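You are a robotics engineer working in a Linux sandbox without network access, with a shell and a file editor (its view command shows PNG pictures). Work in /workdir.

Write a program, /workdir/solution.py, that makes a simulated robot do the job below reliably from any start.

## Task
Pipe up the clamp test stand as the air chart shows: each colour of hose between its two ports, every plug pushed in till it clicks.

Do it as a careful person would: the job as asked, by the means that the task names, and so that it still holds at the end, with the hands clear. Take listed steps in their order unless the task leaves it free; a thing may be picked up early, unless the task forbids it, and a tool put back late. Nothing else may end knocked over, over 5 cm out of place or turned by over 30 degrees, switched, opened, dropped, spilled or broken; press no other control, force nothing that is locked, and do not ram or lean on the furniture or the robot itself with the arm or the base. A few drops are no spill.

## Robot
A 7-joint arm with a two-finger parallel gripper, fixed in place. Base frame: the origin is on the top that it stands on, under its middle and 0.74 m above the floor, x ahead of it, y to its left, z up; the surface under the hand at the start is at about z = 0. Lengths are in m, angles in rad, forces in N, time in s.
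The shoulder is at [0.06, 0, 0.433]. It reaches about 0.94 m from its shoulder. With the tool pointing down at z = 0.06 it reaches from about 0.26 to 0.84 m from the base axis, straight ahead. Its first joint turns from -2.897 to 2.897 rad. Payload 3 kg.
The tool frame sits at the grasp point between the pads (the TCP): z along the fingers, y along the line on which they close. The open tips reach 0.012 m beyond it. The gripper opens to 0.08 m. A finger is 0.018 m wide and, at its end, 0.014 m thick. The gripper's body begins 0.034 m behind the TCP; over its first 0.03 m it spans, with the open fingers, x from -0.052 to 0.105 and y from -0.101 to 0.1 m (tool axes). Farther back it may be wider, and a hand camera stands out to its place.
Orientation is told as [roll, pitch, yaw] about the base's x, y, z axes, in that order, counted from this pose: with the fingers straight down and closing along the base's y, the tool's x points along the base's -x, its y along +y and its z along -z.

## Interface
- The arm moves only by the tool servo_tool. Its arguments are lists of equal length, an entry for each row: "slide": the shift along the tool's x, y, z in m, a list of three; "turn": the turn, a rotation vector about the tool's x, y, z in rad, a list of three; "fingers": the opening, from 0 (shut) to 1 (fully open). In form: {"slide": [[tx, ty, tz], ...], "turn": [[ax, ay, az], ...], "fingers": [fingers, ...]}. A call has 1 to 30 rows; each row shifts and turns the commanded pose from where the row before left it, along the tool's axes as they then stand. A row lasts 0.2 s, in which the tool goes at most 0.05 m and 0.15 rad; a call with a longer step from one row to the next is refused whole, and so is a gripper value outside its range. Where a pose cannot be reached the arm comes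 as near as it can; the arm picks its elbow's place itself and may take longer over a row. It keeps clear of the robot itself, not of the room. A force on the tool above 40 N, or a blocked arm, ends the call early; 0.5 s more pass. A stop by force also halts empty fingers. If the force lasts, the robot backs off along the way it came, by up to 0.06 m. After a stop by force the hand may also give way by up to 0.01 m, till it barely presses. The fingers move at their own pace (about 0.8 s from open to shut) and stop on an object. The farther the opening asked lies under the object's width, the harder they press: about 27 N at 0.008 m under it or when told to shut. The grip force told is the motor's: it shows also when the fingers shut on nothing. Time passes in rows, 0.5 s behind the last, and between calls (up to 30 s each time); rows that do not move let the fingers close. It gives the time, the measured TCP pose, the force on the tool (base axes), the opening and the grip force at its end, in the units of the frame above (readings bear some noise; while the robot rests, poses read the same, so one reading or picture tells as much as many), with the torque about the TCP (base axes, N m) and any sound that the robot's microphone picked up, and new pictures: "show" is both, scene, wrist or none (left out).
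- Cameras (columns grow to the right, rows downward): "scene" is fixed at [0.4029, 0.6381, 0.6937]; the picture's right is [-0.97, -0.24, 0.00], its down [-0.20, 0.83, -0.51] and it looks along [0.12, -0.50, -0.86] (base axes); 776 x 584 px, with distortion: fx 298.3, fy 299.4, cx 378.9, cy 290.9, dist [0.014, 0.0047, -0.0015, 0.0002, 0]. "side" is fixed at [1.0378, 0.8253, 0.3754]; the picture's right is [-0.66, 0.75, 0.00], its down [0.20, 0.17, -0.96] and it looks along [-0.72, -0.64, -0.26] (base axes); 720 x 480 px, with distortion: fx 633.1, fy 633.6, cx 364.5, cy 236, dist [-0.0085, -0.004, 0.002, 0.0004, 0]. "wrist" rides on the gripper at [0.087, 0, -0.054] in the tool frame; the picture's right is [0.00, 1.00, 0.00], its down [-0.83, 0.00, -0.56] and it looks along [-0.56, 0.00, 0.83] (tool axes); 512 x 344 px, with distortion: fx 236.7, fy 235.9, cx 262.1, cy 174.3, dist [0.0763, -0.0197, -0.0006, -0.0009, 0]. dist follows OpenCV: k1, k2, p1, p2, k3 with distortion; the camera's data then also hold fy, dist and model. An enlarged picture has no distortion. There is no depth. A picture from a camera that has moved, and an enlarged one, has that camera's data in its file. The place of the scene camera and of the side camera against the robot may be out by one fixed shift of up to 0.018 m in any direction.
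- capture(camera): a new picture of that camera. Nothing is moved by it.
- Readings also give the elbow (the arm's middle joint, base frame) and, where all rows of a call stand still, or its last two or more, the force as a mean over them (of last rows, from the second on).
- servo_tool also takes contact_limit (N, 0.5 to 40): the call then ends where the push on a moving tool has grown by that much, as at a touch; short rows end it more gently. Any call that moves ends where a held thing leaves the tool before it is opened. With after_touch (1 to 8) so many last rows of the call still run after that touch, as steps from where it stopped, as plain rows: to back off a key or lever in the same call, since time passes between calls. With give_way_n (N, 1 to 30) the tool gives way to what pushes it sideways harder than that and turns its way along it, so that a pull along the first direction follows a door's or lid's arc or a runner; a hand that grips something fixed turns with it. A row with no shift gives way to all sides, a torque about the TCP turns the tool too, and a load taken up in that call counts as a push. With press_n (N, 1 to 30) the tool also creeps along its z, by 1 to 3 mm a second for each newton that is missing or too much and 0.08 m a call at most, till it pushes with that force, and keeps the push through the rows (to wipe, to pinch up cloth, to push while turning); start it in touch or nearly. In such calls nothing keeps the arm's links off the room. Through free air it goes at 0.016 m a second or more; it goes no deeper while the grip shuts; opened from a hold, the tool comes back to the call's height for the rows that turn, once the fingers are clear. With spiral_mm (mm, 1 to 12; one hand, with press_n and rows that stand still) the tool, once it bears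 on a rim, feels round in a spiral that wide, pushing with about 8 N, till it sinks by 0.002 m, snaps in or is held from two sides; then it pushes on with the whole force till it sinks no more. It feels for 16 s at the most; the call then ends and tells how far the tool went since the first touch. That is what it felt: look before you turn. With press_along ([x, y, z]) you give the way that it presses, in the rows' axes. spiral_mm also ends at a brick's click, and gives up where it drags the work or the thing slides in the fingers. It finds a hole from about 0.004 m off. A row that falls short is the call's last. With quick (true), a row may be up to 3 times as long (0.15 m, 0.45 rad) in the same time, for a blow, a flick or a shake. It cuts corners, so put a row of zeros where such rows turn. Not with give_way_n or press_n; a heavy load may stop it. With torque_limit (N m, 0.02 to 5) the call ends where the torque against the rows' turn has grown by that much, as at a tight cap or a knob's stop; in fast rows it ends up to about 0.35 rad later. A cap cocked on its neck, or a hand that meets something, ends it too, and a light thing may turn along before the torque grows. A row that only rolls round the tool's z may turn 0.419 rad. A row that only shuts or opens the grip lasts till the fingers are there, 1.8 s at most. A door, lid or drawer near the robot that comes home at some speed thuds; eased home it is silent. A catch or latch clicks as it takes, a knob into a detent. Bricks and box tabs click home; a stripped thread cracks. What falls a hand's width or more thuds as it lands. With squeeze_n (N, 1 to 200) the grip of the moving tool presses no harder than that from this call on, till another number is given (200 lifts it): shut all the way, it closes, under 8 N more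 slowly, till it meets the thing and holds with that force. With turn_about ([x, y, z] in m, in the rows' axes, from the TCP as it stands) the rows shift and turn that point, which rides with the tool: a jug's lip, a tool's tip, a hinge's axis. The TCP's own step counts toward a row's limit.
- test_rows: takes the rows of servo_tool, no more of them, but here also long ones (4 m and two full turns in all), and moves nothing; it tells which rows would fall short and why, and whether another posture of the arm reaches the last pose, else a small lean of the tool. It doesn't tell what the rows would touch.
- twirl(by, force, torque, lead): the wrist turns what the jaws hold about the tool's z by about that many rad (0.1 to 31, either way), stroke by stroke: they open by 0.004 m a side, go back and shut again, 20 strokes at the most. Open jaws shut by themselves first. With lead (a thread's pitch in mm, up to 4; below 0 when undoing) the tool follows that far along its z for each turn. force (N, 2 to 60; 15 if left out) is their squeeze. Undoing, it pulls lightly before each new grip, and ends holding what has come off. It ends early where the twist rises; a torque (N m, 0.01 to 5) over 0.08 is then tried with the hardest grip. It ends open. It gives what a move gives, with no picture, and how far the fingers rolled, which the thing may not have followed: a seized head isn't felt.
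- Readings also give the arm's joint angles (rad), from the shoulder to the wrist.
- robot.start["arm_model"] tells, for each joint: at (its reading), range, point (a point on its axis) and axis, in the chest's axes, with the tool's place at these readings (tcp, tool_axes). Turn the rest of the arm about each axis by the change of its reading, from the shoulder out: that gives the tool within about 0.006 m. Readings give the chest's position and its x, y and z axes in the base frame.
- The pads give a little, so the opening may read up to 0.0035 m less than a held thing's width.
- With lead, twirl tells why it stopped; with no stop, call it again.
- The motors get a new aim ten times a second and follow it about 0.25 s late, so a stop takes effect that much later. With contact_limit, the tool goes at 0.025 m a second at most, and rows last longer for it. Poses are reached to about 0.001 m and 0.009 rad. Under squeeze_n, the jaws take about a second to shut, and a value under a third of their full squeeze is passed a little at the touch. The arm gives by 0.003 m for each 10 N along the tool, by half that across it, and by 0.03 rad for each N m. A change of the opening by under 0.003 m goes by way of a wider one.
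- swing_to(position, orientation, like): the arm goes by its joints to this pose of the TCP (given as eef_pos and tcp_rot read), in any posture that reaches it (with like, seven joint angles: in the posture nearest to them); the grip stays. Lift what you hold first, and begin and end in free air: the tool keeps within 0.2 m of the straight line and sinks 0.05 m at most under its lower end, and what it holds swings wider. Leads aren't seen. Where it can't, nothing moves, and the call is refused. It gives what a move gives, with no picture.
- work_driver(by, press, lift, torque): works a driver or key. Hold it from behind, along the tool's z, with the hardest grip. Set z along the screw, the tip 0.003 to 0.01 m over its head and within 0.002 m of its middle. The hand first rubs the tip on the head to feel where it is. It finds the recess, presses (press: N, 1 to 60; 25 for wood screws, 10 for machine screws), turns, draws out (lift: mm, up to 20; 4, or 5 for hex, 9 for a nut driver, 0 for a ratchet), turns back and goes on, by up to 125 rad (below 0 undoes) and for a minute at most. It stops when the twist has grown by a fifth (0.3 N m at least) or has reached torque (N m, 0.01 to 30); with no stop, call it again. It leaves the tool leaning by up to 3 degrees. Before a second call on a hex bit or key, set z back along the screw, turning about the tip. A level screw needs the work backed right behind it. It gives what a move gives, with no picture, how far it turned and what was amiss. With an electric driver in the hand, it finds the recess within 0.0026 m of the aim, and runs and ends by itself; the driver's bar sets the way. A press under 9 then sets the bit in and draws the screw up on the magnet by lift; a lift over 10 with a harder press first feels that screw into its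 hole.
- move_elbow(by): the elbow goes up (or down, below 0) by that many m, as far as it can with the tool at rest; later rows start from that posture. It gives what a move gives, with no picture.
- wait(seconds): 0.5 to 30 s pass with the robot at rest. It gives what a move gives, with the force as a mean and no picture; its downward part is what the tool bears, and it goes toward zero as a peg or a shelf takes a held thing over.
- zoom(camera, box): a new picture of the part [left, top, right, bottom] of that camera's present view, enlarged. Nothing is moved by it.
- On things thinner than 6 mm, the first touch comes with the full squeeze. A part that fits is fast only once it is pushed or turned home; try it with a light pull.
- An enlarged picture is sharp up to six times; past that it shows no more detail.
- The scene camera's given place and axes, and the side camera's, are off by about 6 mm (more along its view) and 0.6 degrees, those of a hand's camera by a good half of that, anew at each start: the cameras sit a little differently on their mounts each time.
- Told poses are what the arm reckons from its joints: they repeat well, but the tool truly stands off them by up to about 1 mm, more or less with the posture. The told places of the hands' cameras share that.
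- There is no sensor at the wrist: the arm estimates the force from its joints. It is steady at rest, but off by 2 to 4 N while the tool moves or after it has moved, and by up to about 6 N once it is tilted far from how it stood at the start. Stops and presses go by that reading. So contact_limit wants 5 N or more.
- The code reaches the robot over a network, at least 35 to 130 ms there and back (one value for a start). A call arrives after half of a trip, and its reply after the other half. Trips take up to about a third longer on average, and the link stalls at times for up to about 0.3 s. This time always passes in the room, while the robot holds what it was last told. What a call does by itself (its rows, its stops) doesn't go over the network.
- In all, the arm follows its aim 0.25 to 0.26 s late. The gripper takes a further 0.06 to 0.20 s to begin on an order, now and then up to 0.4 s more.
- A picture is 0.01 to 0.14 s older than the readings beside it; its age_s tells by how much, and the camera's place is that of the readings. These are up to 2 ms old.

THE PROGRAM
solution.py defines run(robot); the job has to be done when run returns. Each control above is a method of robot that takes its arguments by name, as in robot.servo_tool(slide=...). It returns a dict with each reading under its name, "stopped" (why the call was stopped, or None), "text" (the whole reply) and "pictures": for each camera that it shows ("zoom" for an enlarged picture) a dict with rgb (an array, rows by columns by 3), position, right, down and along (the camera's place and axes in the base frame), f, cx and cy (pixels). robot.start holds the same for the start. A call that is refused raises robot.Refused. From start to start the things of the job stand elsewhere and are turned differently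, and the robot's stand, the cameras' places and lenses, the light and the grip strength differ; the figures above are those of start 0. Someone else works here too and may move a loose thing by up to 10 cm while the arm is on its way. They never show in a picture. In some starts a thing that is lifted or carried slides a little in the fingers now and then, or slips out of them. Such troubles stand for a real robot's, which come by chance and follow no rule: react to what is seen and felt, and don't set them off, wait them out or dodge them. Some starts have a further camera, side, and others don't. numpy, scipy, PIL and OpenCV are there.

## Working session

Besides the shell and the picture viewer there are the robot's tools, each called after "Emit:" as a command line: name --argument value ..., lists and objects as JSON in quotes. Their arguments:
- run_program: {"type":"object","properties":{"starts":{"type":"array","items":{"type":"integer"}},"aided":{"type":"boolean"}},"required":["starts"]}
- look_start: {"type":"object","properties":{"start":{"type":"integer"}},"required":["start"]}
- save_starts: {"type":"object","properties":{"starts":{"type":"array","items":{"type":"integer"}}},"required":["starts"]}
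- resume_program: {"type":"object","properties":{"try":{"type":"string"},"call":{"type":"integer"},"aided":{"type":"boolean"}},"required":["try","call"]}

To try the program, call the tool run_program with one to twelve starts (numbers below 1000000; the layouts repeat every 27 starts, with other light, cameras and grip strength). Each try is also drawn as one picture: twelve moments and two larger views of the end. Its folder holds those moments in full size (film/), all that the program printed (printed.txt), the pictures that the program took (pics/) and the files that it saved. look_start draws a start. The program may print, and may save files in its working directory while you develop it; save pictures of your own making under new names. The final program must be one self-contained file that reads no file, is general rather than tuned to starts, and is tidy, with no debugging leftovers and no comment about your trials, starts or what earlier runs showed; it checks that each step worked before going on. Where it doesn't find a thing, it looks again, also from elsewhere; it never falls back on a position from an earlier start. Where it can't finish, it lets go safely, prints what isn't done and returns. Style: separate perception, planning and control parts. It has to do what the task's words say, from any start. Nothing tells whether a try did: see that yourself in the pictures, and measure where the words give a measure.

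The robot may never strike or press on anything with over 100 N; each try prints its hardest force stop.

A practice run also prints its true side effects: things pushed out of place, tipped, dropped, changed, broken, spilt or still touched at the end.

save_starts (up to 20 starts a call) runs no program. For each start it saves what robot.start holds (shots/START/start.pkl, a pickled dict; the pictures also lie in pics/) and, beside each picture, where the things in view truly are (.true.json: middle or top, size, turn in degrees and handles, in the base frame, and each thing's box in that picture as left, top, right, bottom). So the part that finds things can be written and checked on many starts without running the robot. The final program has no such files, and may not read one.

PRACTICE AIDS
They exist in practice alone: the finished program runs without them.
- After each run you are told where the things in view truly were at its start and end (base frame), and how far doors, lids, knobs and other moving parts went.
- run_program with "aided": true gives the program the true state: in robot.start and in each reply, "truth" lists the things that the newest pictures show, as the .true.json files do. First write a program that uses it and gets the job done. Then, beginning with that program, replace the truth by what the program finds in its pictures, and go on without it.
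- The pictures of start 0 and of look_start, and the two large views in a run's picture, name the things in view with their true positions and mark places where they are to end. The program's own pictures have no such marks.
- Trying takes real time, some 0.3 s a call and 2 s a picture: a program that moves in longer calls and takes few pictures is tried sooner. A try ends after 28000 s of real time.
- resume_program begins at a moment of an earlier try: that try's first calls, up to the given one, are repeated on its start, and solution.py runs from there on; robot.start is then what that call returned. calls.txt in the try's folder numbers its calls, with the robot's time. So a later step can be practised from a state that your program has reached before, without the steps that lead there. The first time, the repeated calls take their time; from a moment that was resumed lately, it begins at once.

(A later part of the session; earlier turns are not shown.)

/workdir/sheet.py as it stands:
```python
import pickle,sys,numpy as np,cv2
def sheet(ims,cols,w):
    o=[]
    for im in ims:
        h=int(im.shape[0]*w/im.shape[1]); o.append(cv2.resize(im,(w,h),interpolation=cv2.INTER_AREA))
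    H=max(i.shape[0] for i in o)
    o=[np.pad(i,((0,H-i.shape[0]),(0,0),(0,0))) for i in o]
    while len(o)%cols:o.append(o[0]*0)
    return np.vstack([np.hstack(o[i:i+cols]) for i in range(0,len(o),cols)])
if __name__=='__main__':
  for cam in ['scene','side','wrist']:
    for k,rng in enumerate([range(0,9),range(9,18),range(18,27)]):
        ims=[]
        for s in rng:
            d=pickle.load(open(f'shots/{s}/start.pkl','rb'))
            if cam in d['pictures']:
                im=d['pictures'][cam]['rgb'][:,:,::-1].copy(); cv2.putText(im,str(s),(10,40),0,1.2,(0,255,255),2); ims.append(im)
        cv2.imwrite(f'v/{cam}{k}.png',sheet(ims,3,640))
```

```bash
cd /workdir && cat src/32_job.py
```

```text
# Places for the camera: (eye, heading, lean), about the searched spot or in the stand's frame.
SEARCH_VIEWS = (((-0.12, 0.0, 0.42), 180, 20), ((0.0, 0.04, 0.42), 270, 32), ((0.16, -0.02, 0.42), 360, 24))
VALVE_VIEWS = (((-0.04, 0.02, 0.22), 180, 15), ((0.06, 0.02, 0.22), 360, 15))
CHART_VIEWS = (((0.0, 0.10, 0.36), 270, 78), ((0.10, 0.06, 0.34), 265, 75), ((-0.08, 0.06, 0.34), 275, 75))
BENCH_VIEWS = (((-0.07, 0.03, 0.52), 270, 22), ((0.11, 0.03, 0.52), 270, 22), ((0.0, 0.21, 0.52), 270, 40))
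VIEW_SHIFTS = ((0.0, 0.0, 0.0), (0.05, 0.03, -0.03), (0.02, 0.06, 0.04))

# How firmly a fit keeps to what is known: shifts along, and turns about, the camera's axes.
LYING = (50, 50, 400, 20, 3, 3)
LOOSELY_HELD = (100, 100, 100, 8, 8, 8)
STILL_HELD = (300, 300, 6000, 200, 8, 30)
FIXED = (300, 600, 2500, 1e4, 1e4, 1e4)

MOST_STEPS = 40


def needed(choice, what):
    if choice is None:
        raise Setback(f"there is no {what}")
    return choice


class Job:
    """Runs the whole job, one grasp at a time, with a new look before each."""

    def __init__(self, robot):
        self.arm = Arm(robot)
        self.stand = self.cast = self.piping = self.finder = self.planner = None
        self.latched = set()        # ports whose plug has clicked in
        self.tried = []             # grasps that brought no plug home since the last one did
        self.held = None            # the plug in the hand, in the tool's frame

    # ---- looking ------------------------------------------------------------

    def find_stand(self):
        arm = self.arm
        for side in (15, 30, 5, 45):
            spot = 0.47 * heading_vector(float(side))
            pictures = [picture for eye, heading, lean in SEARCH_VIEWS
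                        for picture in arm.wide_pictures(spot + eye, heading, lean)]
            found = locate_stand(pictures)
            if found:
                break
        else:
            raise Setback("the test stand was not found")
        self.stand, arm.mount = found
        arm.kinematics.stand = self.stand
        self.cast = colour_cast(pictures, self.stand)
        for eye, heading, lean in VALVE_VIEWS:
            pose = pose_with_eye(self.stand.to_base(eye), heading, lean)
            arm.travel(pose, via=[arm.pose.at_height(CARRY_HEIGHT), pose.at_height(CARRY_HEIGHT)])
            arm.stay()
            pictures.append(arm.close_picture(self.stand.to_base(PORT_TOPS[:5]), 0.02))
        self.stand, arm.mount = locate_stand(pictures) or found
        arm.shift(UP * 0.1)

    def view(self, eye, heading, lean):
        return View(self.arm.wide_pictures(self.stand.to_base(eye), heading, lean), self.cast)

    def find_piping(self):
        for place in CHART_VIEWS:
            self.piping = read_chart(self.view(*place))
            if self.piping:
                self.finder = HoseFinder(self.stand, self.piping)
                return
        raise Setback("the air chart could not be read")

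    def survey(self, shift):
        views = [self.view(np.add(eye, shift), *turn) for eye, *turn in BENCH_VIEWS]
        self.latched -= self.finder.open_ports(views)
        self.planner = Planner(self.arm.kinematics, self.stand, self.finder.find(views, self.latched))

    def plug_fitter(self, plug, border):
        return EdgeFitter(self.arm.close_picture(plug.point(np.array([-PLUG_HALF, PLUG_HALF])), border), plug_edges)

    def examine_lying(self, plug, colour):
        """The exact pose of a plug under the hand."""
        fitter = self.plug_fitter(plug, 0.012)
        plug, quality = fitter.fit(variants(plug, range(-15, 16, 3), (0,), (0, 30)), 0.009, LYING)
        if quality < 0.45 or collar_colour(fitter.picture, plug, self.cast) != colour:
            raise Setback("the plug is not where it was seen")
        return plug

    def examine_held(self, fitter, trust):
        """Measure how the plug sits in the fingers; it counts as moved if that fits better by `trust`."""
        plug = self.held.carried_by(self.arm.aim)
        kept, kept_quality = fitter.fit([plug], 0.001, STILL_HELD)
        moved, quality = fitter.fit(variants(plug, (0,), range(-24, 25, 8), (0, 15, 30, 45)), 0.008, LOOSELY_HELD)
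        if max(quality, kept_quality) < 0.4:
            raise Setback("the plug is not properly in the fingers")
        self.held = (moved if quality > kept_quality + trust else kept).within(self.arm.aim)

    # ---- taking and laying --------------------------------------------------

    def approach(self, pose):
        self.arm.travel(pose, LOOK_HEIGHT, [pose.at_height(max(CARRY_HEIGHT, pose.tip[2] + 0.1))])

    def take_plug(self, grasp):
        arm = self.arm
        arm.set_opening(0.05)
        self.approach(grasp.pose)
        arm.stay()
        plug = self.examine_lying(grasp.plug, grasp.colour)
        exact = cheapest([other for other in self.planner.plug_grasps(grasp.colour, plug)
                          if abs(other.pose.heading - grasp.pose.heading) < 45])
        if exact is None:
            raise Setback("there is no room to take the plug")
        arm.opening = PICK_OPENING
        arm.glide(exact.pose.frame.shifted(UP * 0.02), speed=0.04, rest=1)
        arm.glide(exact.pose.frame, speed=0.02, contact_limit=10)
        if arm.aim.origin[2] > exact.pose.tip[2] + 0.004:
            raise Setback("something is in the way of the fingers")
        arm.set_opening(0.0)
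        if not 0.0115 < arm.reading["grip_width"] < 0.0175:
            raise Setback("the fingers did not close on one plug")
        arm.holding = 0.008
        seen = plug.within(arm.aim)
        self.held = Part(seen.centre * (1, 0, 1), unit(seen.axis * (1, 0, 1)), unit(np.cross((0, 1, 0), seen.axis)))
        arm.shift(UP * 0.07, speed=0.06, rest=1)
        self.examine_held(self.plug_fitter(self.held.carried_by(arm.aim), 0.006), trust=-0.03)

    def take_hose(self, grasp):
        arm = self.arm
        arm.set_opening(PINCH_OPENING)
        self.approach(grasp.pose)
        arm.glide(grasp.pose.frame, speed=0.012, contact_limit=8)
        arm.set_opening(0.0)
        if arm.reading["grip_width"] < 0.001:
            raise Setback("the fingers missed the hose")
        arm.holding = 0.0008

    def find_landing(self, colour, anchor, farthest, near):
        return needed(cheapest(self.planner.landings(colour, anchor, farthest, near)), "place to lay the plug")

    def draw_out(self, grasp):
        """Bring the end of a pinched hose to the open bench, gently, as it may be caught."""
        begun = self.planner.hoses[grasp.colour].ports
        landing = self.find_landing(grasp.colour, grasp.root, 0.31 if begun else 0.39,
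                                    self.stand.origin if begun else grasp.pose.tip)
        for pose in self.planner.way_to_draw_out(grasp, landing):
            self.arm.glide(pose.frame, contact_limit=11)
            if np.linalg.norm(self.arm.force) > 12:
                raise Setback("the hose is caught")

    def lay_out(self, grasp, plug, over):
        """Lift the hose by the held plug, slowly lest it swing, and lay its other plug on the open bench."""
        arm, planner = self.arm, self.planner
        far_end = max(planner.roots(grasp.colour), key=lambda end: np.linalg.norm(end - grasp.pose.tip))
        lifted = planner.aloft(0.2 * arm.pose.tip + 0.8 * far_end, over.heading, 0.34)
        arm.travel(lifted, via=[arm.pose.at_height(max(arm.pose.tip[2], 0.16))])
        for share in (0.0, 0.5, 1.0):
            arm.glide(lifted.toward(over, share).at_height(HANG_DROP + 0.05).frame, speed=0.05)
        arm.glide(over.frame.shifted(UP * 0.015), speed=0.03)
        arm.shift(UP * -0.02, speed=0.005)
        arm.shift(-0.08 * plug.axis - 0.05 * UP, speed=0.04)

    def set_down(self, grasp):
        """Lay the held plug back on the open bench."""
        arm, planner = self.arm, self.planner
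        root = max(planner.roots(grasp.colour), key=lambda end: np.linalg.norm(end - grasp.pose.tip))
        pose = self.find_landing(grasp.colour, root, TETHER, self.stand.origin).pose
        between = arm.pose.toward(pose, 0.5)
        arm.travel(pose, LOOK_HEIGHT, [arm.pose.at_height(0.18), planner.aloft(between.tip, between.heading, 0.2),
                                       pose.at_height(0.16)])
        arm.glide(pose.frame.shifted(UP * 0.004), contact_limit=8)

    def let_go(self):
        """Open the fingers, draw them out backward and raise the hand."""
        arm = self.arm
        self.held = None
        arm.set_opening(min(max(RELEASE_OPENING, arm.reading["grip_width"] + 0.007), FULL_OPENING))
        if arm.pose.lean < -10:
            arm.shift(-0.03 * arm.aim.axes[:, 2], speed=0.04)
            arm.shift(-0.05 * arm.aim.axes[:, 2])
        arm.shift(UP * max(0.3 - arm.aim.origin[2], 0))

    # ---- plugging in --------------------------------------------------------

    def sight(self, port, heading):
        """From a picture of both plug and port, the pose that seats the one in the other."""
        arm = self.arm
        arm.stay()
        top = Part(self.planner.port(port), UP, heading_vector(heading))
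        picture = arm.close_picture(np.array([top.point(-0.012), arm.aim.to_base(self.held.point(-PLUG_HALF))]), 0.003)
        self.examine_held(EdgeFitter(picture, plug_edges), trust=0.1)
        seen, quality = EdgeFitter(picture, port_edges).fit([top], 0.003, FIXED)
        return seat_pose(self.held, (seen if quality > 0.35 else top).centre, heading)

    def enter(self, seat):
        """Lower the plug's stem into the hole; False if it meets the rim."""
        arm = self.arm
        arm.glide(seat.shifted(UP * 0.016), speed=0.02, rest=1)
        arm.glide(seat.shifted(UP * 0.007), speed=0.008, contact_limit=9)
        return arm.measured().origin[2] < seat.origin[2] + 0.0095

    def push_home(self, seat):
        """Push harder step by step, till the plug has clicked and bears on its shoulder."""
        arm = self.arm
        for extra in (0.002, 0.004, 0.006, 0.008, 0.010):
            arm.glide(seat.shifted(UP * -extra), speed=0.008)
            if arm.force[2] > (11 if arm.clicked else 22):
                break
        arm.glide(arm.measured(), speed=0.01)

    def plug_in(self, grasp):
        """Put the held plug into its port: the valve's if the hose's other plug is in already."""
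        arm, planner, colour = self.arm, self.planner, grasp.colour
        port = max(set(self.piping[colour]) - self.latched, key=list(PORTS).index)
        if planner.hoses[colour].ports:
            pose = needed(planner.second_seat(colour, self.held, port, arm.pose), f"way to {port}")
            way = planner.way_to_port(colour, arm.pose, pose)
        else:
            pose, plug, over = needed(planner.first_seat(colour, self.held, port), f"way to {port}")
            self.lay_out(grasp, plug, over)
            way = [planner.aloft(plug.point(-0.11), heading, 0.3) for heading in (over.heading, pose.heading)]
        arm.travel(pose, SIGHT_HEIGHT, way + [pose.at_height(0.2)])
        arm.clicked = False
        # The picture tells least about the distance from the camera, so that is what is varied.
        for nearer in (0.0, 0.0017, -0.0017, 0.0033, -0.0033):
            seat = self.sight(port, pose.heading).shifted(nearer * heading_vector(pose.heading))
            if planner.rooms[colour].gaps(seat, RELEASE_OPENING, port).min() <= 0:
                raise Setback("the plug has turned too far in the fingers")
            if self.enter(seat.frame):
                self.push_home(seat.frame)
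            if arm.clicked:
                self.latched.add(port)
                self.tried.clear()
                return
            arm.glide(seat.frame.shifted(UP * SIGHT_HEIGHT), speed=0.02)
        raise Setback(f"the plug did not go into {port}")

    # ---- the whole job ------------------------------------------------------

    def choose(self):
        """Look the bench over, from other places too if need be; None when all is done."""
        for shift in VIEW_SHIFTS:
            self.arm.set_opening(FULL_OPENING)
            self.survey(shift)
            if len(self.latched) == len(PORTS):
                return None
            grasp = self.planner.next_grasp(self.piping, self.tried)
            if grasp:
                return grasp
        raise Setback("no hose that is still to do can be taken")

    def handle(self, grasp):
        self.tried.append(grasp)
        try:
            if grasp.plug:
                self.take_plug(grasp)
                self.plug_in(grasp)
            else:
                self.take_hose(grasp)
                self.draw_out(grasp)
        except Setback as setback:
            print(f"With the {grasp.colour} hose: {setback}.")
            if grasp.plug and self.arm.holding:
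                with suppress(Setback):
                    self.set_down(grasp)
        finally:
            self.let_go()

    def work(self):
        self.find_stand()
        self.find_piping()
        for _ in range(MOST_STEPS):
            grasp = self.choose()
            if grasp is None:
                return
            self.handle(grasp)


def run(robot):
    job = Job(robot)
    try:
        job.work()
    except Setback as setback:
        print(f"Stopped: {setback}.")
    missing = [port for port in PORTS if port not in job.latched]
    print(f"Not done: no plug in {', '.join(missing)}." if missing else "All ten plugs have clicked in.")
```

```bash
cd /workdir && cat src/14_scene.py && cat src/30_arm.py
```

```text
# ---- colours ----------------------------------------------------------------

TINTS = {"red": (0.86, -0.06), "blue": (-0.38, 0.51), "green": (-0.62, -0.48), "yellow": (0.16, -0.93)}
PLATE_TINT = np.array([-0.04, 0.06])


def tint_of(rgb):
    """Red and blue against green, as logarithms: a colour without its brightness."""
    tone = np.log(rgb + 8)
    return tone[..., ::2] - tone[..., 1:2]


def colour_cast(pictures, stand):
    """The tint that light and camera give to grey, judged from the stand's plate."""
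    spots = stand.to_base(plane_grid(np.r_[-0.30:-0.14:20j, 0.13:0.17:6j], np.r_[0.0:0.04:8j], PLATE[5]))
    tints = [tint_of(picture.colours_at(spots))[picture.shows(spots)] for picture in pictures]
    return np.median(np.concatenate(tints), axis=0) - PLATE_TINT


def colour_masks(rgb, cast):
    """Where a picture shows each colour of hose, and where bare metal."""
    rgb = cv2.GaussianBlur(rgb, (0, 0), 0.7)
    tint = tint_of(rgb) - cast
    strength = np.linalg.norm(tint, axis=2)
    masks = {}
    for colour, typical in TINTS.items():
        along = tint @ unit(np.array(typical))
        masks[colour] = (along > 0.48 * np.linalg.norm(typical)) & (along > 0.93 * strength)
    light = np.log(rgb.max(2) + 8)
    shade = cv2.morphologyEx(light, cv2.MORPH_BLACKHAT, np.ones((27, 27), np.uint8))
    grey = (strength < 0.2) & (tint @ (-0.4, 0.9) > -0.06)
    masks["black"] = (strength < 0.2) & (shade > np.where(grey, 0.4, 0.6)) & (light < np.percentile(light, 75) - 0.55)
    masks["black"] &= ~ndimage.binary_dilation(np.any([masks[colour] for colour in TINTS], 0), iterations=2)
    masks["metal"] = grey & ~masks["black"]
    return masks


def inset(mask):
    """How many pixels each point of a mask lies from its rim."""
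    return cv2.distanceTransform(mask.astype(np.uint8), cv2.DIST_L2, cv2.DIST_MASK_PRECISE)


class View(Picture):
    """Tiles taken from one place, joined and sorted by colour."""

    def __init__(self, tiles, cast):
        self.f, self.camera, self.eye = tiles[0].f, tiles[0].camera, tiles[0].eye
        spans = np.array([(np.array([(0, 0), tile.rgb.shape[1::-1]]) - tile.middle) / tile.f for tile in tiles])
        self.middle = -self.f * spans.min((0, 1))
        size = tuple(np.int32(self.middle + self.f * spans.max((0, 1))))
        self.rgb = np.zeros(size[::-1] + (3,), np.float32)
        self.masks = {name: np.zeros(size[::-1], np.float32) for name in COLOURS + ("metal",)}
        for tile in tiles:
            ratio = self.f / tile.f
            placing = np.column_stack([ratio * np.eye(2), self.middle - ratio * tile.middle])
            layers = [(np.float32(mask), self.masks[name]) for name, mask in colour_masks(tile.rgb, cast).items()]
            for layer, whole in layers + [(tile.rgb, self.rgb)]:
                cv2.warpAffine(layer, placing, size, whole, borderMode=cv2.BORDER_TRANSPARENT)
        self.masks = {name: np.uint8(mask > 0.5) for name, mask in self.masks.items()}
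        self.insets = {colour: inset(cv2.morphologyEx(self.masks[colour], cv2.MORPH_CLOSE, disc(2)))
                       for colour in COLOURS}

    def sample(self, image, points):
        """Values of an image of this view at any array of points."""
        x, y = np.moveaxis(np.rint(np.clip(self.project(points), 0, np.array(image.shape[::-1]) - 1)), -1, 0)
        return image[y.astype(int), x.astype(int)]

    def blobs(self, colour, least):
        """Middles and radii, in pixels, of the thick patches of a colour."""
        depth = cv2.GaussianBlur(self.insets[colour], (0, 0), 1.5)
        y, x = np.nonzero((depth == cv2.dilate(depth, disc(7))) & (self.insets[colour] > least))
        return np.column_stack([x, y]).astype(float), self.insets[colour][y, x]

    def at_heights(self, pixels, heights):
        """For each pixel, the points of its ray at these heights."""
        rays = self.rays(pixels)[..., None, :]
        return self.eye + rays * ((heights - self.eye[2]) / rays[..., 2])[..., None]


# ---- the chart --------------------------------------------------------------

def chart_dots(view):
    """The round dots in a view, largest first: (colour, pixel)."""
    circle = heading_vector(np.arange(0.0, 360.0, 10.0))[None, :, :2]
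    dots = [(radius, colour, pixel) for colour in COLOURS for pixel, radius in zip(*view.blobs(colour, 4.5))
            if lookup(view.masks[colour], pixel + 1.7 * radius * circle).mean() < 0.17]
    return [dot[1:] for dot in sorted(dots, key=lambda dot: -dot[0])[:24]]


def read_chart(view):
    """The two ports of each colour, or None.

    The chart holds a plan of the stand with a dot of the hose's colour on each port.
    """
    dots = chart_dots(view)
    if len(dots) < len(PORTS):
        return None
    pixels = np.array([pixel for _, pixel in dots])
    plan = PORT_TOPS[:, :2] * (-1, 1)
    seen, model = pixels @ (1, 1j), plan @ (1, 1j)
    best = (np.inf, None)
    for first, last in itertools.permutations(seen, 2):
        scale = (last - first) / (model[4] - model[0])
        if scale.real > abs(scale.imag):
            gaps = np.abs(first + scale * (model - model[0])[:, None] - seen) / abs(scale)
            match = linear_sum_assignment(gaps)
            best = min(best, (gaps[match].sum(), match[1]), key=lambda item: item[0])
    if best[1] is None:
        return None
    mapping, _ = cv2.findHomography(plan, pixels[best[1]])
    if mapping is None or np.abs(cv2.perspectiveTransform(plan[None], mapping) - pixels[best[1]]).max() > 6:
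        return None
    piping = {colour: [port for port, k in zip(PORTS, best[1]) if dots[k][0] == colour] for colour in COLOURS}
    return piping if all(len(ports) == 2 for ports in piping.values()) else None


# ---- hoses and plugs --------------------------------------------------------

@dataclass
class Hose:
    points: np.ndarray      # on its middle line, in no order
    plugs: list             # the loose ones
    ports: set              # where its other plugs stand
    under: set              # colours of the hoses that lie across it


def middle_line(view, colour):
    depth = view.insets[colour]
    return (depth > 0.9) & (depth >= cv2.dilate(depth, np.ones((3, 3))) - 0.45)


def strands_of(points):
    """The points that hang together in pieces of some length."""
    if len(points) == 0:
        return points
    tree = cKDTree(points)
    count, labels = connected_components(tree.sparse_distance_matrix(tree, 0.009), directed=False)
    lengths = np.array([np.linalg.norm(np.ptp(points[labels == k], axis=0)) for k in range(count)])
    return points[((lengths > 0.025) & (np.bincount(labels) >= 8))[labels]]


def collar_of(views, colour, view, pixel):
    """The point on a pixel's ray where the views agree on a collar, or None."""
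    ray = view.at_heights(pixel, np.arange(PLUG_REST, 0.13, 0.002))
    radii = np.array([other.sample(other.insets[colour], ray) * other.camera.to_local(ray)[:, 2] / other.f
                      for other in views])
    agreed = np.sum((radii > 0.004) & (radii < 0.0105), 0) >= np.where(ray[:, 2] < 0.012, 2, 3)
    score = agreed * (np.minimum(radii, 0.0065).sum(0) + 0.0006 * (ray[:, 2] < 0.008))
    return ray[score.argmax()] if agreed.any() else None


def plug_at(views, colour, collar):
    """How well metal ahead of a collar and hose behind it bear out a plug, and that plug."""
    heading, tilt = (grid.ravel() for grid in np.meshgrid(np.r_[0:360:3.0], np.radians(np.r_[-80:41:10])))
    axes = heading_vector(heading) * np.cos(tilt)[:, None] + np.outer(np.sin(tilt), UP)
    sides = heading_vector(heading + 90)

    def share(name, stations):
        along, across = np.transpose(stations)[..., None, None] / 1000
        return np.array([view.sample(view.masks[name], collar + along * axes + across * sides).mean(0)
                         for view in views])

    metal = share("metal", [(a, b) for a in (10, 14, 18, 22) for b in (-5.5, -3, 0, 3, 5.5)]
                  + [(a, b) for a in (27, 30, 33, 35) for b in (-2, 0, 2)])
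    hose = share(colour, [(a, 0) for a in range(-18, -7, 2)])
    beside = share(colour, [(a, b) for a in (-14, -18) for b in (-6, 6)])
    score = np.sort(np.sqrt(metal * hose) - 0.5 * beside, axis=0)[-2:].mean(0) + 0.1 * metal.mean(0)
    score -= 0.1 + 0.3 * np.minimum(np.abs(tilt), 0.5) + (collar[2] + 0.0375 * axes[:, 2] < 0)
    best = score.argmax()
    axis = axes[best]
    return score[best], Part(collar - COLLAR_AT * axis, axis, np.cross(axis, sides[best]))


def lying_across(views, colour, trace):
    """Colours that fill the gaps in this hose, as seen from above."""
    votes = dict.fromkeys(COLOURS, 0.0)
    for view in views:
        count, labels = cv2.connectedComponents(view.masks[colour])
        sizes = np.bincount(view.sample(labels, trace), minlength=count)
        parts = [np.argwhere(labels == k) for k in range(1, count) if sizes[k] >= 3]
        for first, second in itertools.combinations(parts, 2):
            gaps, nearest = cKDTree(first).query(second, distance_upper_bound=45)
            k = gaps.argmin()
            if np.isfinite(gaps[k]):
                bridge = tuple(np.rint(np.linspace(first[nearest[k]], second[k], 12)).astype(int).T)
                for other in COLOURS:
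                    votes[other] += view.masks[other][bridge].mean()
    return {other for other in COLOURS if other != colour and votes[other] > 0.9}


class HoseFinder:
    """Finds the hoses in three views from above."""

    def __init__(self, stand, piping):
        self.stand, self.piping = stand, piping
        self.dark_marks = None

    def open_ports(self, views):
        """The ports whose bare hole shows in two of the views."""
        return {port for port, top in zip(PORTS, self.stand.to_base(PORT_TOPS))
                if sum(centre_of_hole(view, top) is not None for view in views) >= 2}

    def find(self, views, latched):
        if self.dark_marks is None:
            self.dark_marks = [(view, cv2.dilate(view.masks["black"], disc(4))) for view in views]
        hoses = {}
        for colour in COLOURS:
            trace, ports = self._trace(views, colour), latched & set(self.piping[colour])
            plugs = self._plugs(views, colour)[:2 - len(ports)]
            hoses[colour] = Hose(trace, plugs, ports, lying_across(views, colour, trace))
        return hoses

    def _credible(self, points, colour):
        """Whether points are over the bench and no part of the stand, the chart or the robot."""
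        local = self.stand.to_local(points)
        x, y, z = np.moveaxis(local, -1, 0)
        marked = np.all([view.sample(marks, points) for view, marks in self.dark_marks], 0)
        return ((np.abs(x) < 0.56) & (y < BENCH_FRONT + 0.01) & (y > CHART_FRONT - 0.03 - 0.3 * z)
                & (box_distance(local, FITTINGS) > 0.001) & (post_distance(local, PORT_TOPS) > 0.001)
                & (box_distance(points, ROBOT_MOUNT) > 0.004)
                & ~(marked & (colour == "black") & (y < PLATE[3] + 0.008 + 0.2 * z)))

    def _trace(self, views, colour):
        """Points where the middle lines of one colour meet from all views."""
        lines = [middle_line(view, colour) for view in views]
        offsets = [np.minimum(inset(~line), 99) for line in lines]
        heights = np.arange(HOSE_RADIUS, 0.22, 0.002)
        found = []
        for view, line in zip(views, lines):
            pixels = np.argwhere(line)[:, ::-1]
            pixels = pixels[np.unique(pixels // 4, axis=0, return_index=True)[1]]
            rays = view.at_heights(pixels, heights)
            miss = np.sqrt(sum(other.sample(offset, rays) ** 2 for other, offset in zip(views, offsets)))
            best = np.arange(len(rays)), (miss + 8 * heights + 0.7 * (heights > 0.005)).argmin(1)
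            found.append(rays[best][miss[best] < 2.1])
        points = np.concatenate(found)
        points = points[np.unique(points // 0.003, axis=0, return_index=True)[1]]
        return strands_of(points[self._credible(points, colour)])

    def _in_the_open(self, collar):
        local = self.stand.to_local(collar)
        return (local[1] > PLATE[2] and box_distance(local, FITTINGS) > 0.012
                and post_distance(local, PORT_TOPS + UP * (SHOULDER + PLUG_HALF)) > 0.006)

    def _plugs(self, views, colour):
        """The plugs of one colour that lie in the open, the surest first."""
        found = []
        for view in views:
            for pixel in view.blobs(colour, 0.004 * view.f / view.eye[2])[0]:
                collar = collar_of(views, colour, view, pixel)
                if collar is not None and self._credible(collar, colour) and self._in_the_open(collar):
                    found.append(plug_at(views, colour, collar))
        plugs = []
        for score, plug in sorted(found, key=lambda item: -item[0]):
            gaps = [np.linalg.norm(other.point(COLLAR_AT) - plug.point(COLLAR_AT)) for other in plugs]
            if score > 0.55 and min(gaps, default=1) > 0.016:
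                plugs.append(plug)
        return plugs


# =============================================================================
# Control
# =============================================================================

class Setback(Exception):
    """A step did not work; the job goes on from a new look at the bench."""


class Arm:
    """Moves the hand and takes pictures with its camera."""

    def __init__(self, robot):
        self.robot = robot
        self.reading = robot.start
        self.kinematics = Kinematics(robot.start)
        self.lens = Picture(robot.start["pictures"]["wrist"])
        self.aim = self.measured()
        self.camera_axes = self.aim.axes.T @ self.lens.told.axes
        self.opening = FULL_OPENING
        self.mount = np.zeros(6)
        self.holding = None         # the least width of what is held
        self.clicked = False

    def measured(self):
        turn = Rotation.from_euler("xyz", self.reading["tcp_rot"]).as_matrix()
        return Frame(np.array(self.reading["eef_pos"], float), turn @ TOOL_DOWN)

    @property
    def angles(self):
        return np.array(self.reading["joint angles"])

    @property
    def pose(self):
        return self.kinematics.pose_of(self.aim, self.angles)

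    @property
    def force(self):
        return np.array(self.reading["ft_force"])

    def _move(self, control, goal, **arguments):
        """Run a control that takes the tool to a goal; True if it got there."""
        try:
            self.reading = control(**arguments)
        except self.robot.Refused:
            return False
        heard = [line for line in self.reading["text"].splitlines() if "heard" in line]
        self.clicked |= any(sound in line for line in heard for sound in ("snap", "click"))
        here = self.measured()
        arrived = (not self.reading["stopped"] and np.linalg.norm(here.origin - goal.origin) < 0.012
                   and np.linalg.norm(here.axes - goal.axes) < 0.1)
        self.aim = goal if arrived else here
        if self.holding and self.reading["grip_width"] < self.holding:
            self.holding = None
            raise Setback("it slipped out of the fingers")
        return arrived

    def glide(self, goal, speed=0.1, rest=0, **options):
        """Take the tool straight to a frame; False if something stopped it."""
        shift = goal.origin - self.aim.origin
        turn = Rotation.from_matrix(self.aim.axes.T @ goal.axes).as_rotvec()
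        count = int(min(max(np.linalg.norm(shift) / speed / 0.2, np.linalg.norm(turn) / 0.12) + 1, 30 - rest))
        slides = [shift / count @ self.aim.axes @ rotation(turn * k / count) for k in range(count)]
        still = [[0.0, 0.0, 0.0]] * rest
        return self._move(self.robot.servo_tool, goal, slide=[slide.tolist() for slide in slides] + still,
                          turn=[(turn / count).tolist()] * count + still,
                          fingers=[self.opening / FULL_OPENING] * (count + rest), **options)

    def shift(self, by, **options):
        return self.glide(self.aim.shifted(by), **options)

    def stay(self, rows=1):
        self.glide(self.aim, rest=rows - 1)

    def set_opening(self, width):
        self.opening, self.holding = width, None
        self.stay(2)

    def _swing(self, angles, splits=4):
        """Go to a posture; with a hose in the hand, the robot may take only short swings."""
        places, axes = self.kinematics.forward(angles[None])[:2]
        turn = Rotation.from_matrix(axes[0] @ TOOL_DOWN)
        before = self.reading
        arrived = self._move(self.robot.swing_to, Frame(places[0], turn.as_matrix() @ TOOL_DOWN),
                             position=places[0].tolist(), orientation=turn.as_euler("xyz").tolist(),
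                             like=angles.tolist())
        if self.reading is before:
            return splits > 0 and all(self._swing(part, splits - 1) for part in ((self.angles + angles) / 2, angles))
        if self.reading["stopped"]:
            raise Setback("the arm was stopped on its way")
        return arrived

    def travel(self, pose, above=0.0, via=()):
        """Go to a pose, or that far above it, in its best posture and by way of other poses."""
        (last,), (margin,) = self.kinematics.solve([pose], above)
        goal = pose.shifted(UP * above)
        if margin < 0:
            raise Setback("a pose is out of reach")
        for angles in self.kinematics.route(self.angles, last, [self.pose, *via, goal]):
            self._swing(angles)
        if not self._swing(last):
            raise Setback("the arm found no way")

    def _zoom(self, box):
        reply = self.robot.zoom(camera="wrist", box=[int(edge) for edge in box])
        return Picture(reply["pictures"]["zoom"], self.mount)

    def wide_pictures(self, eye, heading, lean):
        """All that the camera sees past the fingers from there, in six enlarged tiles."""
        self.travel(pose_with_eye(eye, heading, lean))
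        self.stay()
        return [self._zoom((x, y, x + 182, y + 123)) for x in (0, 165, 330) for y in (0, 118)]

    def close_picture(self, points, border):
        """An enlarged picture of these points with a border (m) round them."""
        self.lens.told = Frame(self.aim.to_base(HAND_CAMERA), self.aim.axes @ self.camera_axes)
        self.lens.remount(self.mount)
        pixels = self.lens.project(points)
        size = np.array(self.lens.rgb.shape[1::-1])
        span = np.ptp(pixels, axis=0) + 2 * border * self.lens.scale(np.mean(points, 0))
        span = size * np.clip((span / size).max(), 1 / 6, 0.9)
        corner = np.clip((pixels.min(0) + pixels.max(0) - span) / 2, 0, size - span)
        return self._zoom((*corner, *(corner + span)))
```

```bash
cd /workdir && cat src/20_reach.py && cat ld.py ev.py sh.py k5.py && ls tails runs
```

```text
# =============================================================================
# Planning
# =============================================================================

TOOL_DOWN = np.diag([-1.0, 1.0, -1.0])


def tool_axes(heading, lean):
    turn = Rotation.from_euler("yz", np.stack([lean, heading - 180], -1), degrees=True)
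    return turn.as_matrix() @ TOOL_DOWN


@dataclass
class Pose:
    """A pose of the hand with level jaws.

    The camera is on the side of `heading`, which is not wrapped and so also
    tells how far the wrist is wound.  With `lean` above 0 the fingers point
    toward the heading.
    """
    tip: np.ndarray
    heading: float
    lean: float

    @property
    def frame(self):
        return Frame(self.tip, tool_axes(self.heading, self.lean))

    def shifted(self, by):
        return replace(self, tip=self.tip + by)

    def at_height(self, z):
        return self.shifted(UP * (z - self.tip[2]))

    def toward(self, other, share):
        return Pose(self.tip + share * (other.tip - self.tip),
                    self.heading + share * (other.heading - self.heading),
                    self.lean + share * (other.lean - self.lean))


def pose_with_eye(eye, heading, lean):
    pose = Pose(np.asarray(eye, float), heading, lean)
    return pose.shifted(-pose.frame.axes @ HAND_CAMERA)


def nearest_turn(angle, near):
    return near + (angle - near + 180) % 360 - 180


class Kinematics:
    """The arm's joint chain, worked out for many poses at once."""

    def __init__(self, start):
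        model, chest = start["arm_model"], np.array(start["chest position"])
        self.rest = np.array(model["at"])
        self.low, self.high = np.array(model["range"]).T
        self.points = np.array(model["point"]) + chest
        self.axes = unit(np.array(model["axis"]))
        self.tool = Frame(np.array(model["tcp"]) + chest, np.array(model["tool_axes"]).T)
        self.stand = None

    def forward(self, angles):
        """Tool places, tool axes, joint places and joint axes for rows of joint angles."""
        turn, shift = np.tile(np.eye(3), (len(angles), 1, 1)), np.zeros((len(angles), 3))
        points, axes = [], []
        for point, axis, change in zip(self.points, self.axes, (angles - self.rest).T):
            points.append(turn @ point + shift)
            axes.append(turn @ axis)
            turn = turn @ rotation(np.outer(change, axis))
            shift = points[-1] - turn @ point
        return (turn @ self.tool.origin + shift, turn @ self.tool.axes,
                np.stack(points, 1), np.stack(axes, 1))

    def leeway(self, pivots, hinges):
        """How far the elbow stays from wall and pole, and the wrist from the stand, once that is found."""
        if self.stand is None:
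            return np.ones((3, len(pivots)))
        wrist = self.stand.to_local(pivots[:, 5, None] + WRIST_SPAN[:, None] * hinges[:, 5, None])
        return np.array([self.stand.to_local(pivots[:, 3])[:, 1] - ELBOW_LIMIT,
                         box_distance(pivots[:, 3], ROBOT_MOUNT) - ELBOW_RADIUS,
                         box_distance(wrist, [STAND_BULK]).min(1) - WRIST_RADIUS])

    def settle(self, angles, poses, rounds):
        """Bring rows of joint angles to the poses while easing them away from their limits.

        Also gives each row's least margin to a limit, below 0 if the pose is missed.
        """
        tips = np.array([pose.tip for pose in poses])
        wanted = tool_axes(*np.array([(pose.heading, pose.lean) for pose in poses], float).T)
        for left in range(rounds, 0, -1):
            places, axes, pivots, hinges = self.forward(angles)
            error = np.hstack([tips - places, 0.15 * np.cross(axes, wanted, axis=1).sum(2)])
            effect = np.concatenate([np.cross(hinges, places[:, None] - pivots), 0.3 * hinges], 2)
            ease = np.exp((self.low - angles) / 0.3) - np.exp((angles - self.high) / 0.3)
            ease[:, 2] -= 0.15 * angles[:, 2]
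            leeway = self.leeway(pivots, hinges)
            sway = np.cross(hinges[:, :3], pivots[:, 3, None] - pivots[:, :3])
            leftward, forward = 15 * np.exp(-leeway[:2, :, None].clip(0) / 0.05)
            ease[:, :3] += leftward * sway[..., 1] + forward * sway[..., 0]
            ease *= 0.4 * (left > 5 or rounds < 5)
            rest = error - np.einsum("nji,nj->ni", effect, ease)
            push = np.linalg.solve(effect.swapaxes(1, 2) @ effect + 1e-4 * np.eye(6), rest[..., None])
            step = (effect @ push)[..., 0] + ease
            step /= np.maximum(1, np.abs(step).max(1, keepdims=True) / 0.3)
            angles = np.clip(angles + step, self.low, self.high)
            backward = np.abs(angles[:, 0]) + np.abs(angles[:, 2]) > np.pi      # the shoulder has a plainer twin
            angles[backward, :3] = angles[backward, :3] * (1, -1, 1) - np.sign(angles[backward, :3]) * (np.pi, 0, np.pi)
        margin = np.hstack([angles - self.low, self.high - angles, 8 * leeway.T]).min(1)
        return angles, np.where(np.linalg.norm(error, axis=1) < 3e-4, margin, -1.0)

    def solve(self, poses, above=0.0):
        """Postures from which the hand can go down by `above` to the poses, and their margins.

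        Each is the better of two: got by turning the hand first, or by leaning it first.
        """
        upright = [replace(pose, heading=np.clip(pose.heading, *span), lean=0.0)
                   for span in ((0, 500), (180, 280)) for pose in poses]
        targets = poses + poses
        leaning = [replace(first, lean=pose.lean) for first, pose in zip(upright, targets)]
        tips = np.array([pose.tip for pose in targets])
        swing = heading_of(tips - self.points[0]) - heading_of(self.tool.origin - self.points[0])
        wind = np.array([pose.heading for pose in upright]) - 180 - heading_of(-self.tool.axes[:, 0])
        angles = np.tile(self.rest, (len(targets), 1))
        angles[:, [0, 6]] += np.radians([swing, swing - wind]).T
        for starts, ends in ((upright, leaning), (leaning, targets)):
            for share in np.linspace(0.125, 1, 8):
                angles, _ = self.settle(angles, [a.toward(b, share) for a, b in zip(starts, ends)], 2)
        angles, margins = self.settle(angles, targets, 50)
        best = margins.reshape(2, -1).argmax(0) * len(poses) + np.arange(len(poses))
        angles, higher = self.settle(angles[best], [pose.shifted(UP * above) for pose in poses], 12)
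        return angles, np.minimum(margins[best], higher)

    def nearest(self, angles, tip, pointing):
        """A posture like this one with the tool at a place, pointing as asked where the joints allow."""
        def misfit(trial):
            places, axes, *joints = self.forward(trial[None])
            return np.concatenate([(places[0] - tip) / 0.015, (axes[0, :, 2] - pointing) / 0.3, trial - angles,
                                   np.maximum(0.04 - self.leeway(*joints)[:, 0], 0) / 0.015])

        bounds = self.low + 0.15, self.high - 0.15
        return least_squares(misfit, np.clip(angles, *bounds), bounds=bounds, ftol=1e-3).x

    def route(self, first, last, poses):
        """The postures to pass between two others, to go by way of the poses and near the lines between."""
        marks = np.array([(pose.heading, pose.lean, *(100 * pose.tip)) for pose in poses])
        progress = np.cumsum(np.abs(np.diff(marks, axis=0)).sum(1) + 1e-9)
        postures = [self.nearest(first + share * (last - first), pose.tip, pose.frame.axes[:, 2])
                    for pose, share in zip(poses[1:-1], progress / progress[-1])]
        return [posture for a, b in zip([first] + postures, postures + [last])
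                for posture in self._split(a, b, 2)][:-1]

    def _split(self, first, last, depth):
        between = np.linspace(first, last, 5)
        places, axes = self.forward(between)[:2]
        line = np.linspace(places[0], places[-1], 41)
        off_line = np.linalg.norm(places[:, None] - line, axis=2).min(1)
        if depth == 0 or np.all(off_line < np.clip(0.25 * (places[:, 2] - 0.11), 0.01, 0.07)):
            return [last]
        middle = self.nearest(between[2], line[20], unit(axes[0, :, 2] + axes[-1, :, 2]))
        return self._split(first, middle, depth - 1) + self._split(middle, last, depth - 1)

    def pose_of(self, frame, angles):
        """The pose with level jaws that is nearest to a frame of the tool."""
        wound = 180 + np.degrees(angles @ (1, 0, 0.8, 0, -0.9, 0, -1))
        heading = nearest_turn(heading_of(frame.axes[:, 1]) + 90, wound)
        lean = np.arctan2(frame.axes[:, 2] @ heading_vector(heading), -frame.axes[2, 2])
        return Pose(frame.origin, heading, np.degrees(lean))


from sol import *
import pickle,glob,sys,time
np.set_printoptions(precision=2,suppress=True,linewidth=220)
def pic(d,mount):
    d=dict(d);d['rgb']=cv2.imdecode(d['rgb'],1);return Picture(d,mount)
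def fit(f):
    d=pickle.load(open(f,'rb'));d['p']=pic(d['pic'],d['mount']);d['part']=Part(**d['part']);d['guess']=Part(**d['guess']);d['aim']=Frame(**d['aim']);return d
def survey(f):
    d=pickle.load(open(f,'rb'));d['stand']=Frame(**d['stand']);d['views']=[View([pic(t,d['mount']) for t in T],d['cast']) for T in d['tiles']];return d
import sys,re,glob
# one line per step
for f in sorted(sum((glob.glob('runs/%s/log.txt'%p) for p in sys.argv[1:]),[])):
    out=[];n=0
    for l in open(f):
        m=re.search(r'survey (\d+)',l)
        if m:n=int(m[1])
        m=re.search(r'next_grasp.*Grasp\((\S+) (\w+) .*(plug|PINCH)',l)
        if m: out.append('%d:%s%s'%(n,m[2][:3],'~' if m[3]=='PINCH' else ''))
        elif '< enter' in l: out[-1]+='+' if 'True' in l else '-'
        elif 'heard' in l and out: out[-1]+='*' if 'snap' in l else '[thud]' if 'thud' in l else '[?]'
        elif '!!' in l and out and not out[-1].endswith(')'): out[-1]+='(%s)'%l.split('!! ')[1].strip()[:42]
        if out and ('passed its limit' in l): out[-1]+='[F40@%s]'%l.split()[1]
        if out and ('blocked' in l): out[-1]+='[BLK@%s]'%l.split()[1]
        if out and ('REFUSED' in l): out[-1]+='[REF@%s]'%l.split()[1]
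    print(f.split('/')[1],' '.join(out))
import sys,glob,cv2
from sheet import sheet
# usage: sh.py cols w pattern...
def rd(f):
    im=cv2.imread(f)
    if f.split('/')[-1][0] in 'sr': im=im[:,int(im.shape[1]*.1):int(im.shape[1]*.92)]
    return im
ims=[rd(f) for p in sys.argv[3:] for f in sorted(glob.glob('runs/'+p))]
cv2.imwrite('v/a.png',sheet(ims,int(sys.argv[1]),int(sys.argv[2])))
from ld import *
K=Kinematics(pickle.load(open('shots/0/start.pkl','rb')))
held=Part(np.array([-.0007,0,.012]),unit(np.array([1.,0,1])),unit(np.array([1.,0,-1])))
PIP=dict(red=['valve SUPPLY','regulator AIR'],blue=['valve GRIP','clamp CLOSE'],black=['valve FREE','clamp OPEN'],green=['valve LIFT','pin unit UP'],yellow=['valve DROP','pin unit DOWN'])
for o in ((.43,.078),(.43,.128),(.43,.178),(.48,.128),(.48,.178)):
    S=level_frame(*o,0);K.stand=S;print(o)
    H={c:Hose(np.array([[2.,2,0]]),[],set(),set()) for c in COLOURS}
    for c in ('black','blue','yellow','red','green'):
        P=Planner(K,S,H);t=time.time();p,plug,over=P.first_seat(c,held,PIP[c][1]);t=time.time()-t
        q,m=K.solve([p],.024);mo=K.solve([over,over.shifted(-.08*plug.axis-.05*UP)],.05)[1]
        H[c].ports={PIP[c][1]};P=Planner(K,S,H);g=cheapest(P.plug_grasps(c,plug))
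        s=g and P.second_seat(c,held,PIP[c][0],g.pose);H[c].ports=set(PIP[c])
        print('  ',c,'seat',p.heading,m,'B',S.to_local(plug.centre)[:2],'D%.0f HL%.0f'%(heading_of(plug.axis),over.heading),mo,'pick',g and ('%.0f %.1f'%(g.pose.heading,g.cost)),'2nd',s and s.heading,'t%.1f'%t)
runs:
003_start0
004_start0
005_start0
006_start0
006_start11
006_start19
006_start2
006_start26
006_start7
007_start11
007_start26
007_start28
007_start31
007_start36
008_start0
008_start26
009_start0
009_start1
009_start26
009_start3
009_start4
009_start5
010_start0
011_start27
011_start30
011_start53
011_start55
011_start6
011_start8
012_start30
013_start30
014_start30
015_start30
016_start30
017_start0
018_start33
018_start54
018_start57
018_start80
018_start82
018_start9

tails:
debug.py
look.py
survey.py
x.py
```

```bash
cd /workdir && python ev.py '018_start*'; ls runs/018_start82 | head -50; ls runs/018_start82/film; cat tails/x.py; cat k8.py; cat k9.py; cat ed.py
```

```text
018_start33 1:bla+* 2:bla+++++(plug_in the plug did not go into valve FRE) 3:bla[thud](plug_in it slipped out of the fingers) 4:bla~ 5:bla(plug_in it slipped out of the fingers)[thud] 6:bla~ 7:bla~ 8:bla~ 9:bla~ 10:blu+* 11:blu+* 12:bla~ 13:red+* 14:red+* 15:yel~ 16:yel+* 17:yel+* 18:gre+* 19:gre+* 21:bla~ 22:bla~ 23:bla~ 26:bla~(take_hose the fingers missed the hose) 27:bla~(take_hose the fingers missed the hose)
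018_start54 1:bla+* 2:bla+* 3:yel~ 4:yel+* 5:yel~ 6:yel~ 7:yel~(take_hose the fingers missed the hose) 8:gre+* 9:gre[REF@c468]+* 10:yel~ 11:blu~ 12:blu+* 13:blu+* 14:red+* 15:red+* 18:yel~
018_start57 1:yel[REF@c83]+* 2:yel~ 3:yel~ 4:yel+* 5:bla+* 6:bla++---(plug_in the plug did not go into valve FRE) 7:bla~ 8:bla~ 9:bla++---(plug_in the plug did not go into valve FRE) 10:bla~ 11:bla~ 12:bla~ 13:bla~ 14:gre+* 15:bla~ 16:bla+* 17:gre~ 18:gre+* 19:blu~ 20:blu+* 21:blu+----(plug_in the plug did not go into valve GRI) 22:blu-----(plug_in the plug did not go into valve GRI) 23:blu+-+--(plug_in the plug did not go into valve GRI) 24:blu~
018_start80 1:bla+* 2:bla+* 3:blu+* 4:blu~ 5:blu+* 6:yel~ 7:yel+* 8:yel+* 9:gre+* 10:gre~ 11:gre+* 12:red~ 13:red+* 14:red+*
018_start82 1:bla+* 2:bla+* 3:blu~ 4:blu+* 5:blu+* 6:red+* 7:red-+* 8:yel~ 9:yel+* 10:yel[REF@c568][REF@c570]+* 11:gre+* 12:gre~ 13:gre+*
018_start9 1:bla+* 2:bla+* 3:yel+* 4:yel+* 5:gre+* 6:gre+* 7:blu~ 8:blu+* 9:blu+* 10:red+* 11:red+*
calls.txt
f001.jpg
f001.pkl
f002.jpg
f002.pkl
f003.jpg
f003.pkl
f004.jpg
f004.pkl
f005.jpg
f005.pkl
f006.jpg
f006.pkl
f007.jpg
f007.pkl
f008.jpg
f008.pkl
f009.jpg
f009.pkl
f010.jpg
f010.pkl
f011.jpg
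f011.pkl
f012.jpg
f012.pkl
f013.jpg
f013.pkl
f014.jpg
f014.pkl
f015.jpg
f015.pkl
f016.jpg
f016.pkl
f017.jpg
f017.pkl
f018.jpg
f018.pkl
f019.jpg
f019.pkl
f020.jpg
f020.pkl
f021.jpg
f021.pkl
f022.jpg
f022.pkl
f023.jpg
f023.pkl
f024.jpg
f024.pkl
f025.jpg
00_0s.png
01_35s.png
02_74s.png
03_114s.png
04_161s.png
05_229s.png
06_294s.png
07_406s.png
08_558s.png
09_693s.png
10_810s.png
11_943s.png

def run(robot):
    import re
    np.set_printoptions(precision=3,suppress=True,linewidth=200)
    arm=Arm(robot);K=arm.kinematics;S=K.stand=level_frame(.43,.078,0)
    room=Room(S,{c:Hose(np.array([[2.,2,0]]),[],set(),set()) for c in COLOURS},'red');F=open('log.txt','w')
    def test(by,n):
        r=robot.test_rows(slide=[(by/n@arm.aim.axes).tolist()]*n,turn=[[0,0,0]]*n,fingers=[.3]*n);return r['text'][:150].replace('\n',' ')
    for y in (.30,.33,.36):
      for x in (.20,.23,.26,.29):
        for h in (70,85,100):
            p=Pose(np.array([x,y,.016]),h,46);m=K.solve([p],.04)[1][0];g=room.gaps(p,.026)[1]
            if m<0.02 or g<.003: print(x,y,h,'skip %.2f %.3f'%(m,g),file=F);continue
            try: arm.travel(p,.05,[p.at_height(.15)])
            except Setback as e: print(x,y,h,e,file=F);continue
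            print(x,y,h,'%.2f %.3f'%(m,g),test(-.05*UP,5),file=F)
from ld import *
K=Kinematics(pickle.load(open('shots/0/start.pkl','rb')))
for o in ((.43,.178),(.43,.128),(.43,.078),(.48,.078)):
    S=level_frame(*o,0);K.stand=S;print(o)
    H={c:Hose(np.array([[2.,2,0]]),[],set(),set()) for c in COLOURS}
    P=Planner(K,S,H)
    L=sorted(P.landings('yellow',P.port('pin unit DOWN'),TETHER,S.origin),key=lambda g:g.cost)
    for g in L[:8]:
        q,m=K.solve([g.pose],.04);f=K.forward(q);b=cheapest(P.plug_grasps('yellow',g.plug))
        print(S.to_local(g.plug.centre),'%.2f h%.0f'%(g.cost,g.pose.heading),q,m,K.leeway(*f[2:]).T,P.rooms['yellow'].gaps(g.pose,PICK_OPENING)*1000,b and '%.1f'%b.cost)
from ld import *
K=Kinematics(pickle.load(open('shots/0/start.pkl','rb')))
held=Part(np.array([-.0007,0,.012]),unit(np.array([1.,0,1])),unit(np.array([1.,0,-1])))
PIP=dict(red=['valve SUPPLY','regulator AIR'],blue=['valve GRIP','clamp CLOSE'],black=['valve FREE','clamp OPEN'],green=['valve LIFT','pin unit UP'],yellow=['valve DROP','pin unit DOWN'])
for o in ((.43,.128),(.48,.178)):
    S=level_frame(*o,0);K.stand=S;print(o)
    for c in COLOURS:
      for full in (0,1):
        H={k:Hose(np.array([[2.,2,0]]),[],set(PIP[k]) if full else set(),set()) for k in COLOURS};H[c].ports={PIP[c][1]}
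        P=Planner(K,S,H)
        print(c,full,' '.join('%d:%.1f'%(s.pose.heading,s.cost) for s in P.seats(c,held,PIP[c][0])[::2]))
def sub(f,a,b):
    f='src/'+f if '/' not in f else f
    s=open(f).read(); assert s.count(a)==1,(f,a,s.count(a)); open(f,'w').write(s.replace(a,b))
def between(f,a,b,new):
    f='src/'+f if '/' not in f else f
    s=open(f).read(); i=s.index(a); j=s.index(b,i) if b else len(s); open(f,'w').write(s[:i]+new+s[j:])
```

View /workdir/start0/pics/000_scene.png

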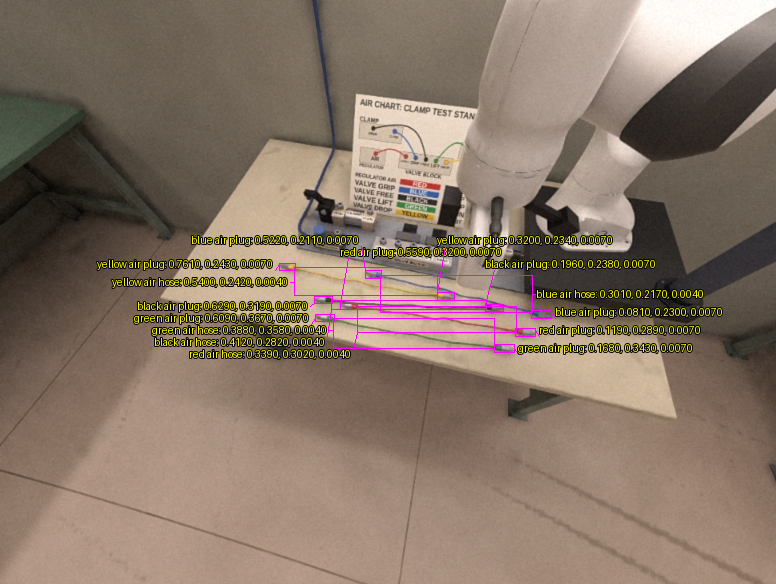

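```bash
cd /workdir && python - <<'E'
import glob,cv2
from sheet import sheet
ims=[]
for s in (82,80,9,54,57,33):
    f=sorted(glob.glob('runs/018_start%d/r*.jpg'%s))[-1]; im=cv2.imread(f); cv2.putText(im,str(s),(600,60),0,1.5,(255,0,0),3); ims.append(im)
cv2.imwrite('v/a.png',sheet(ims,2,900))
E
```

```text
(no output)
```

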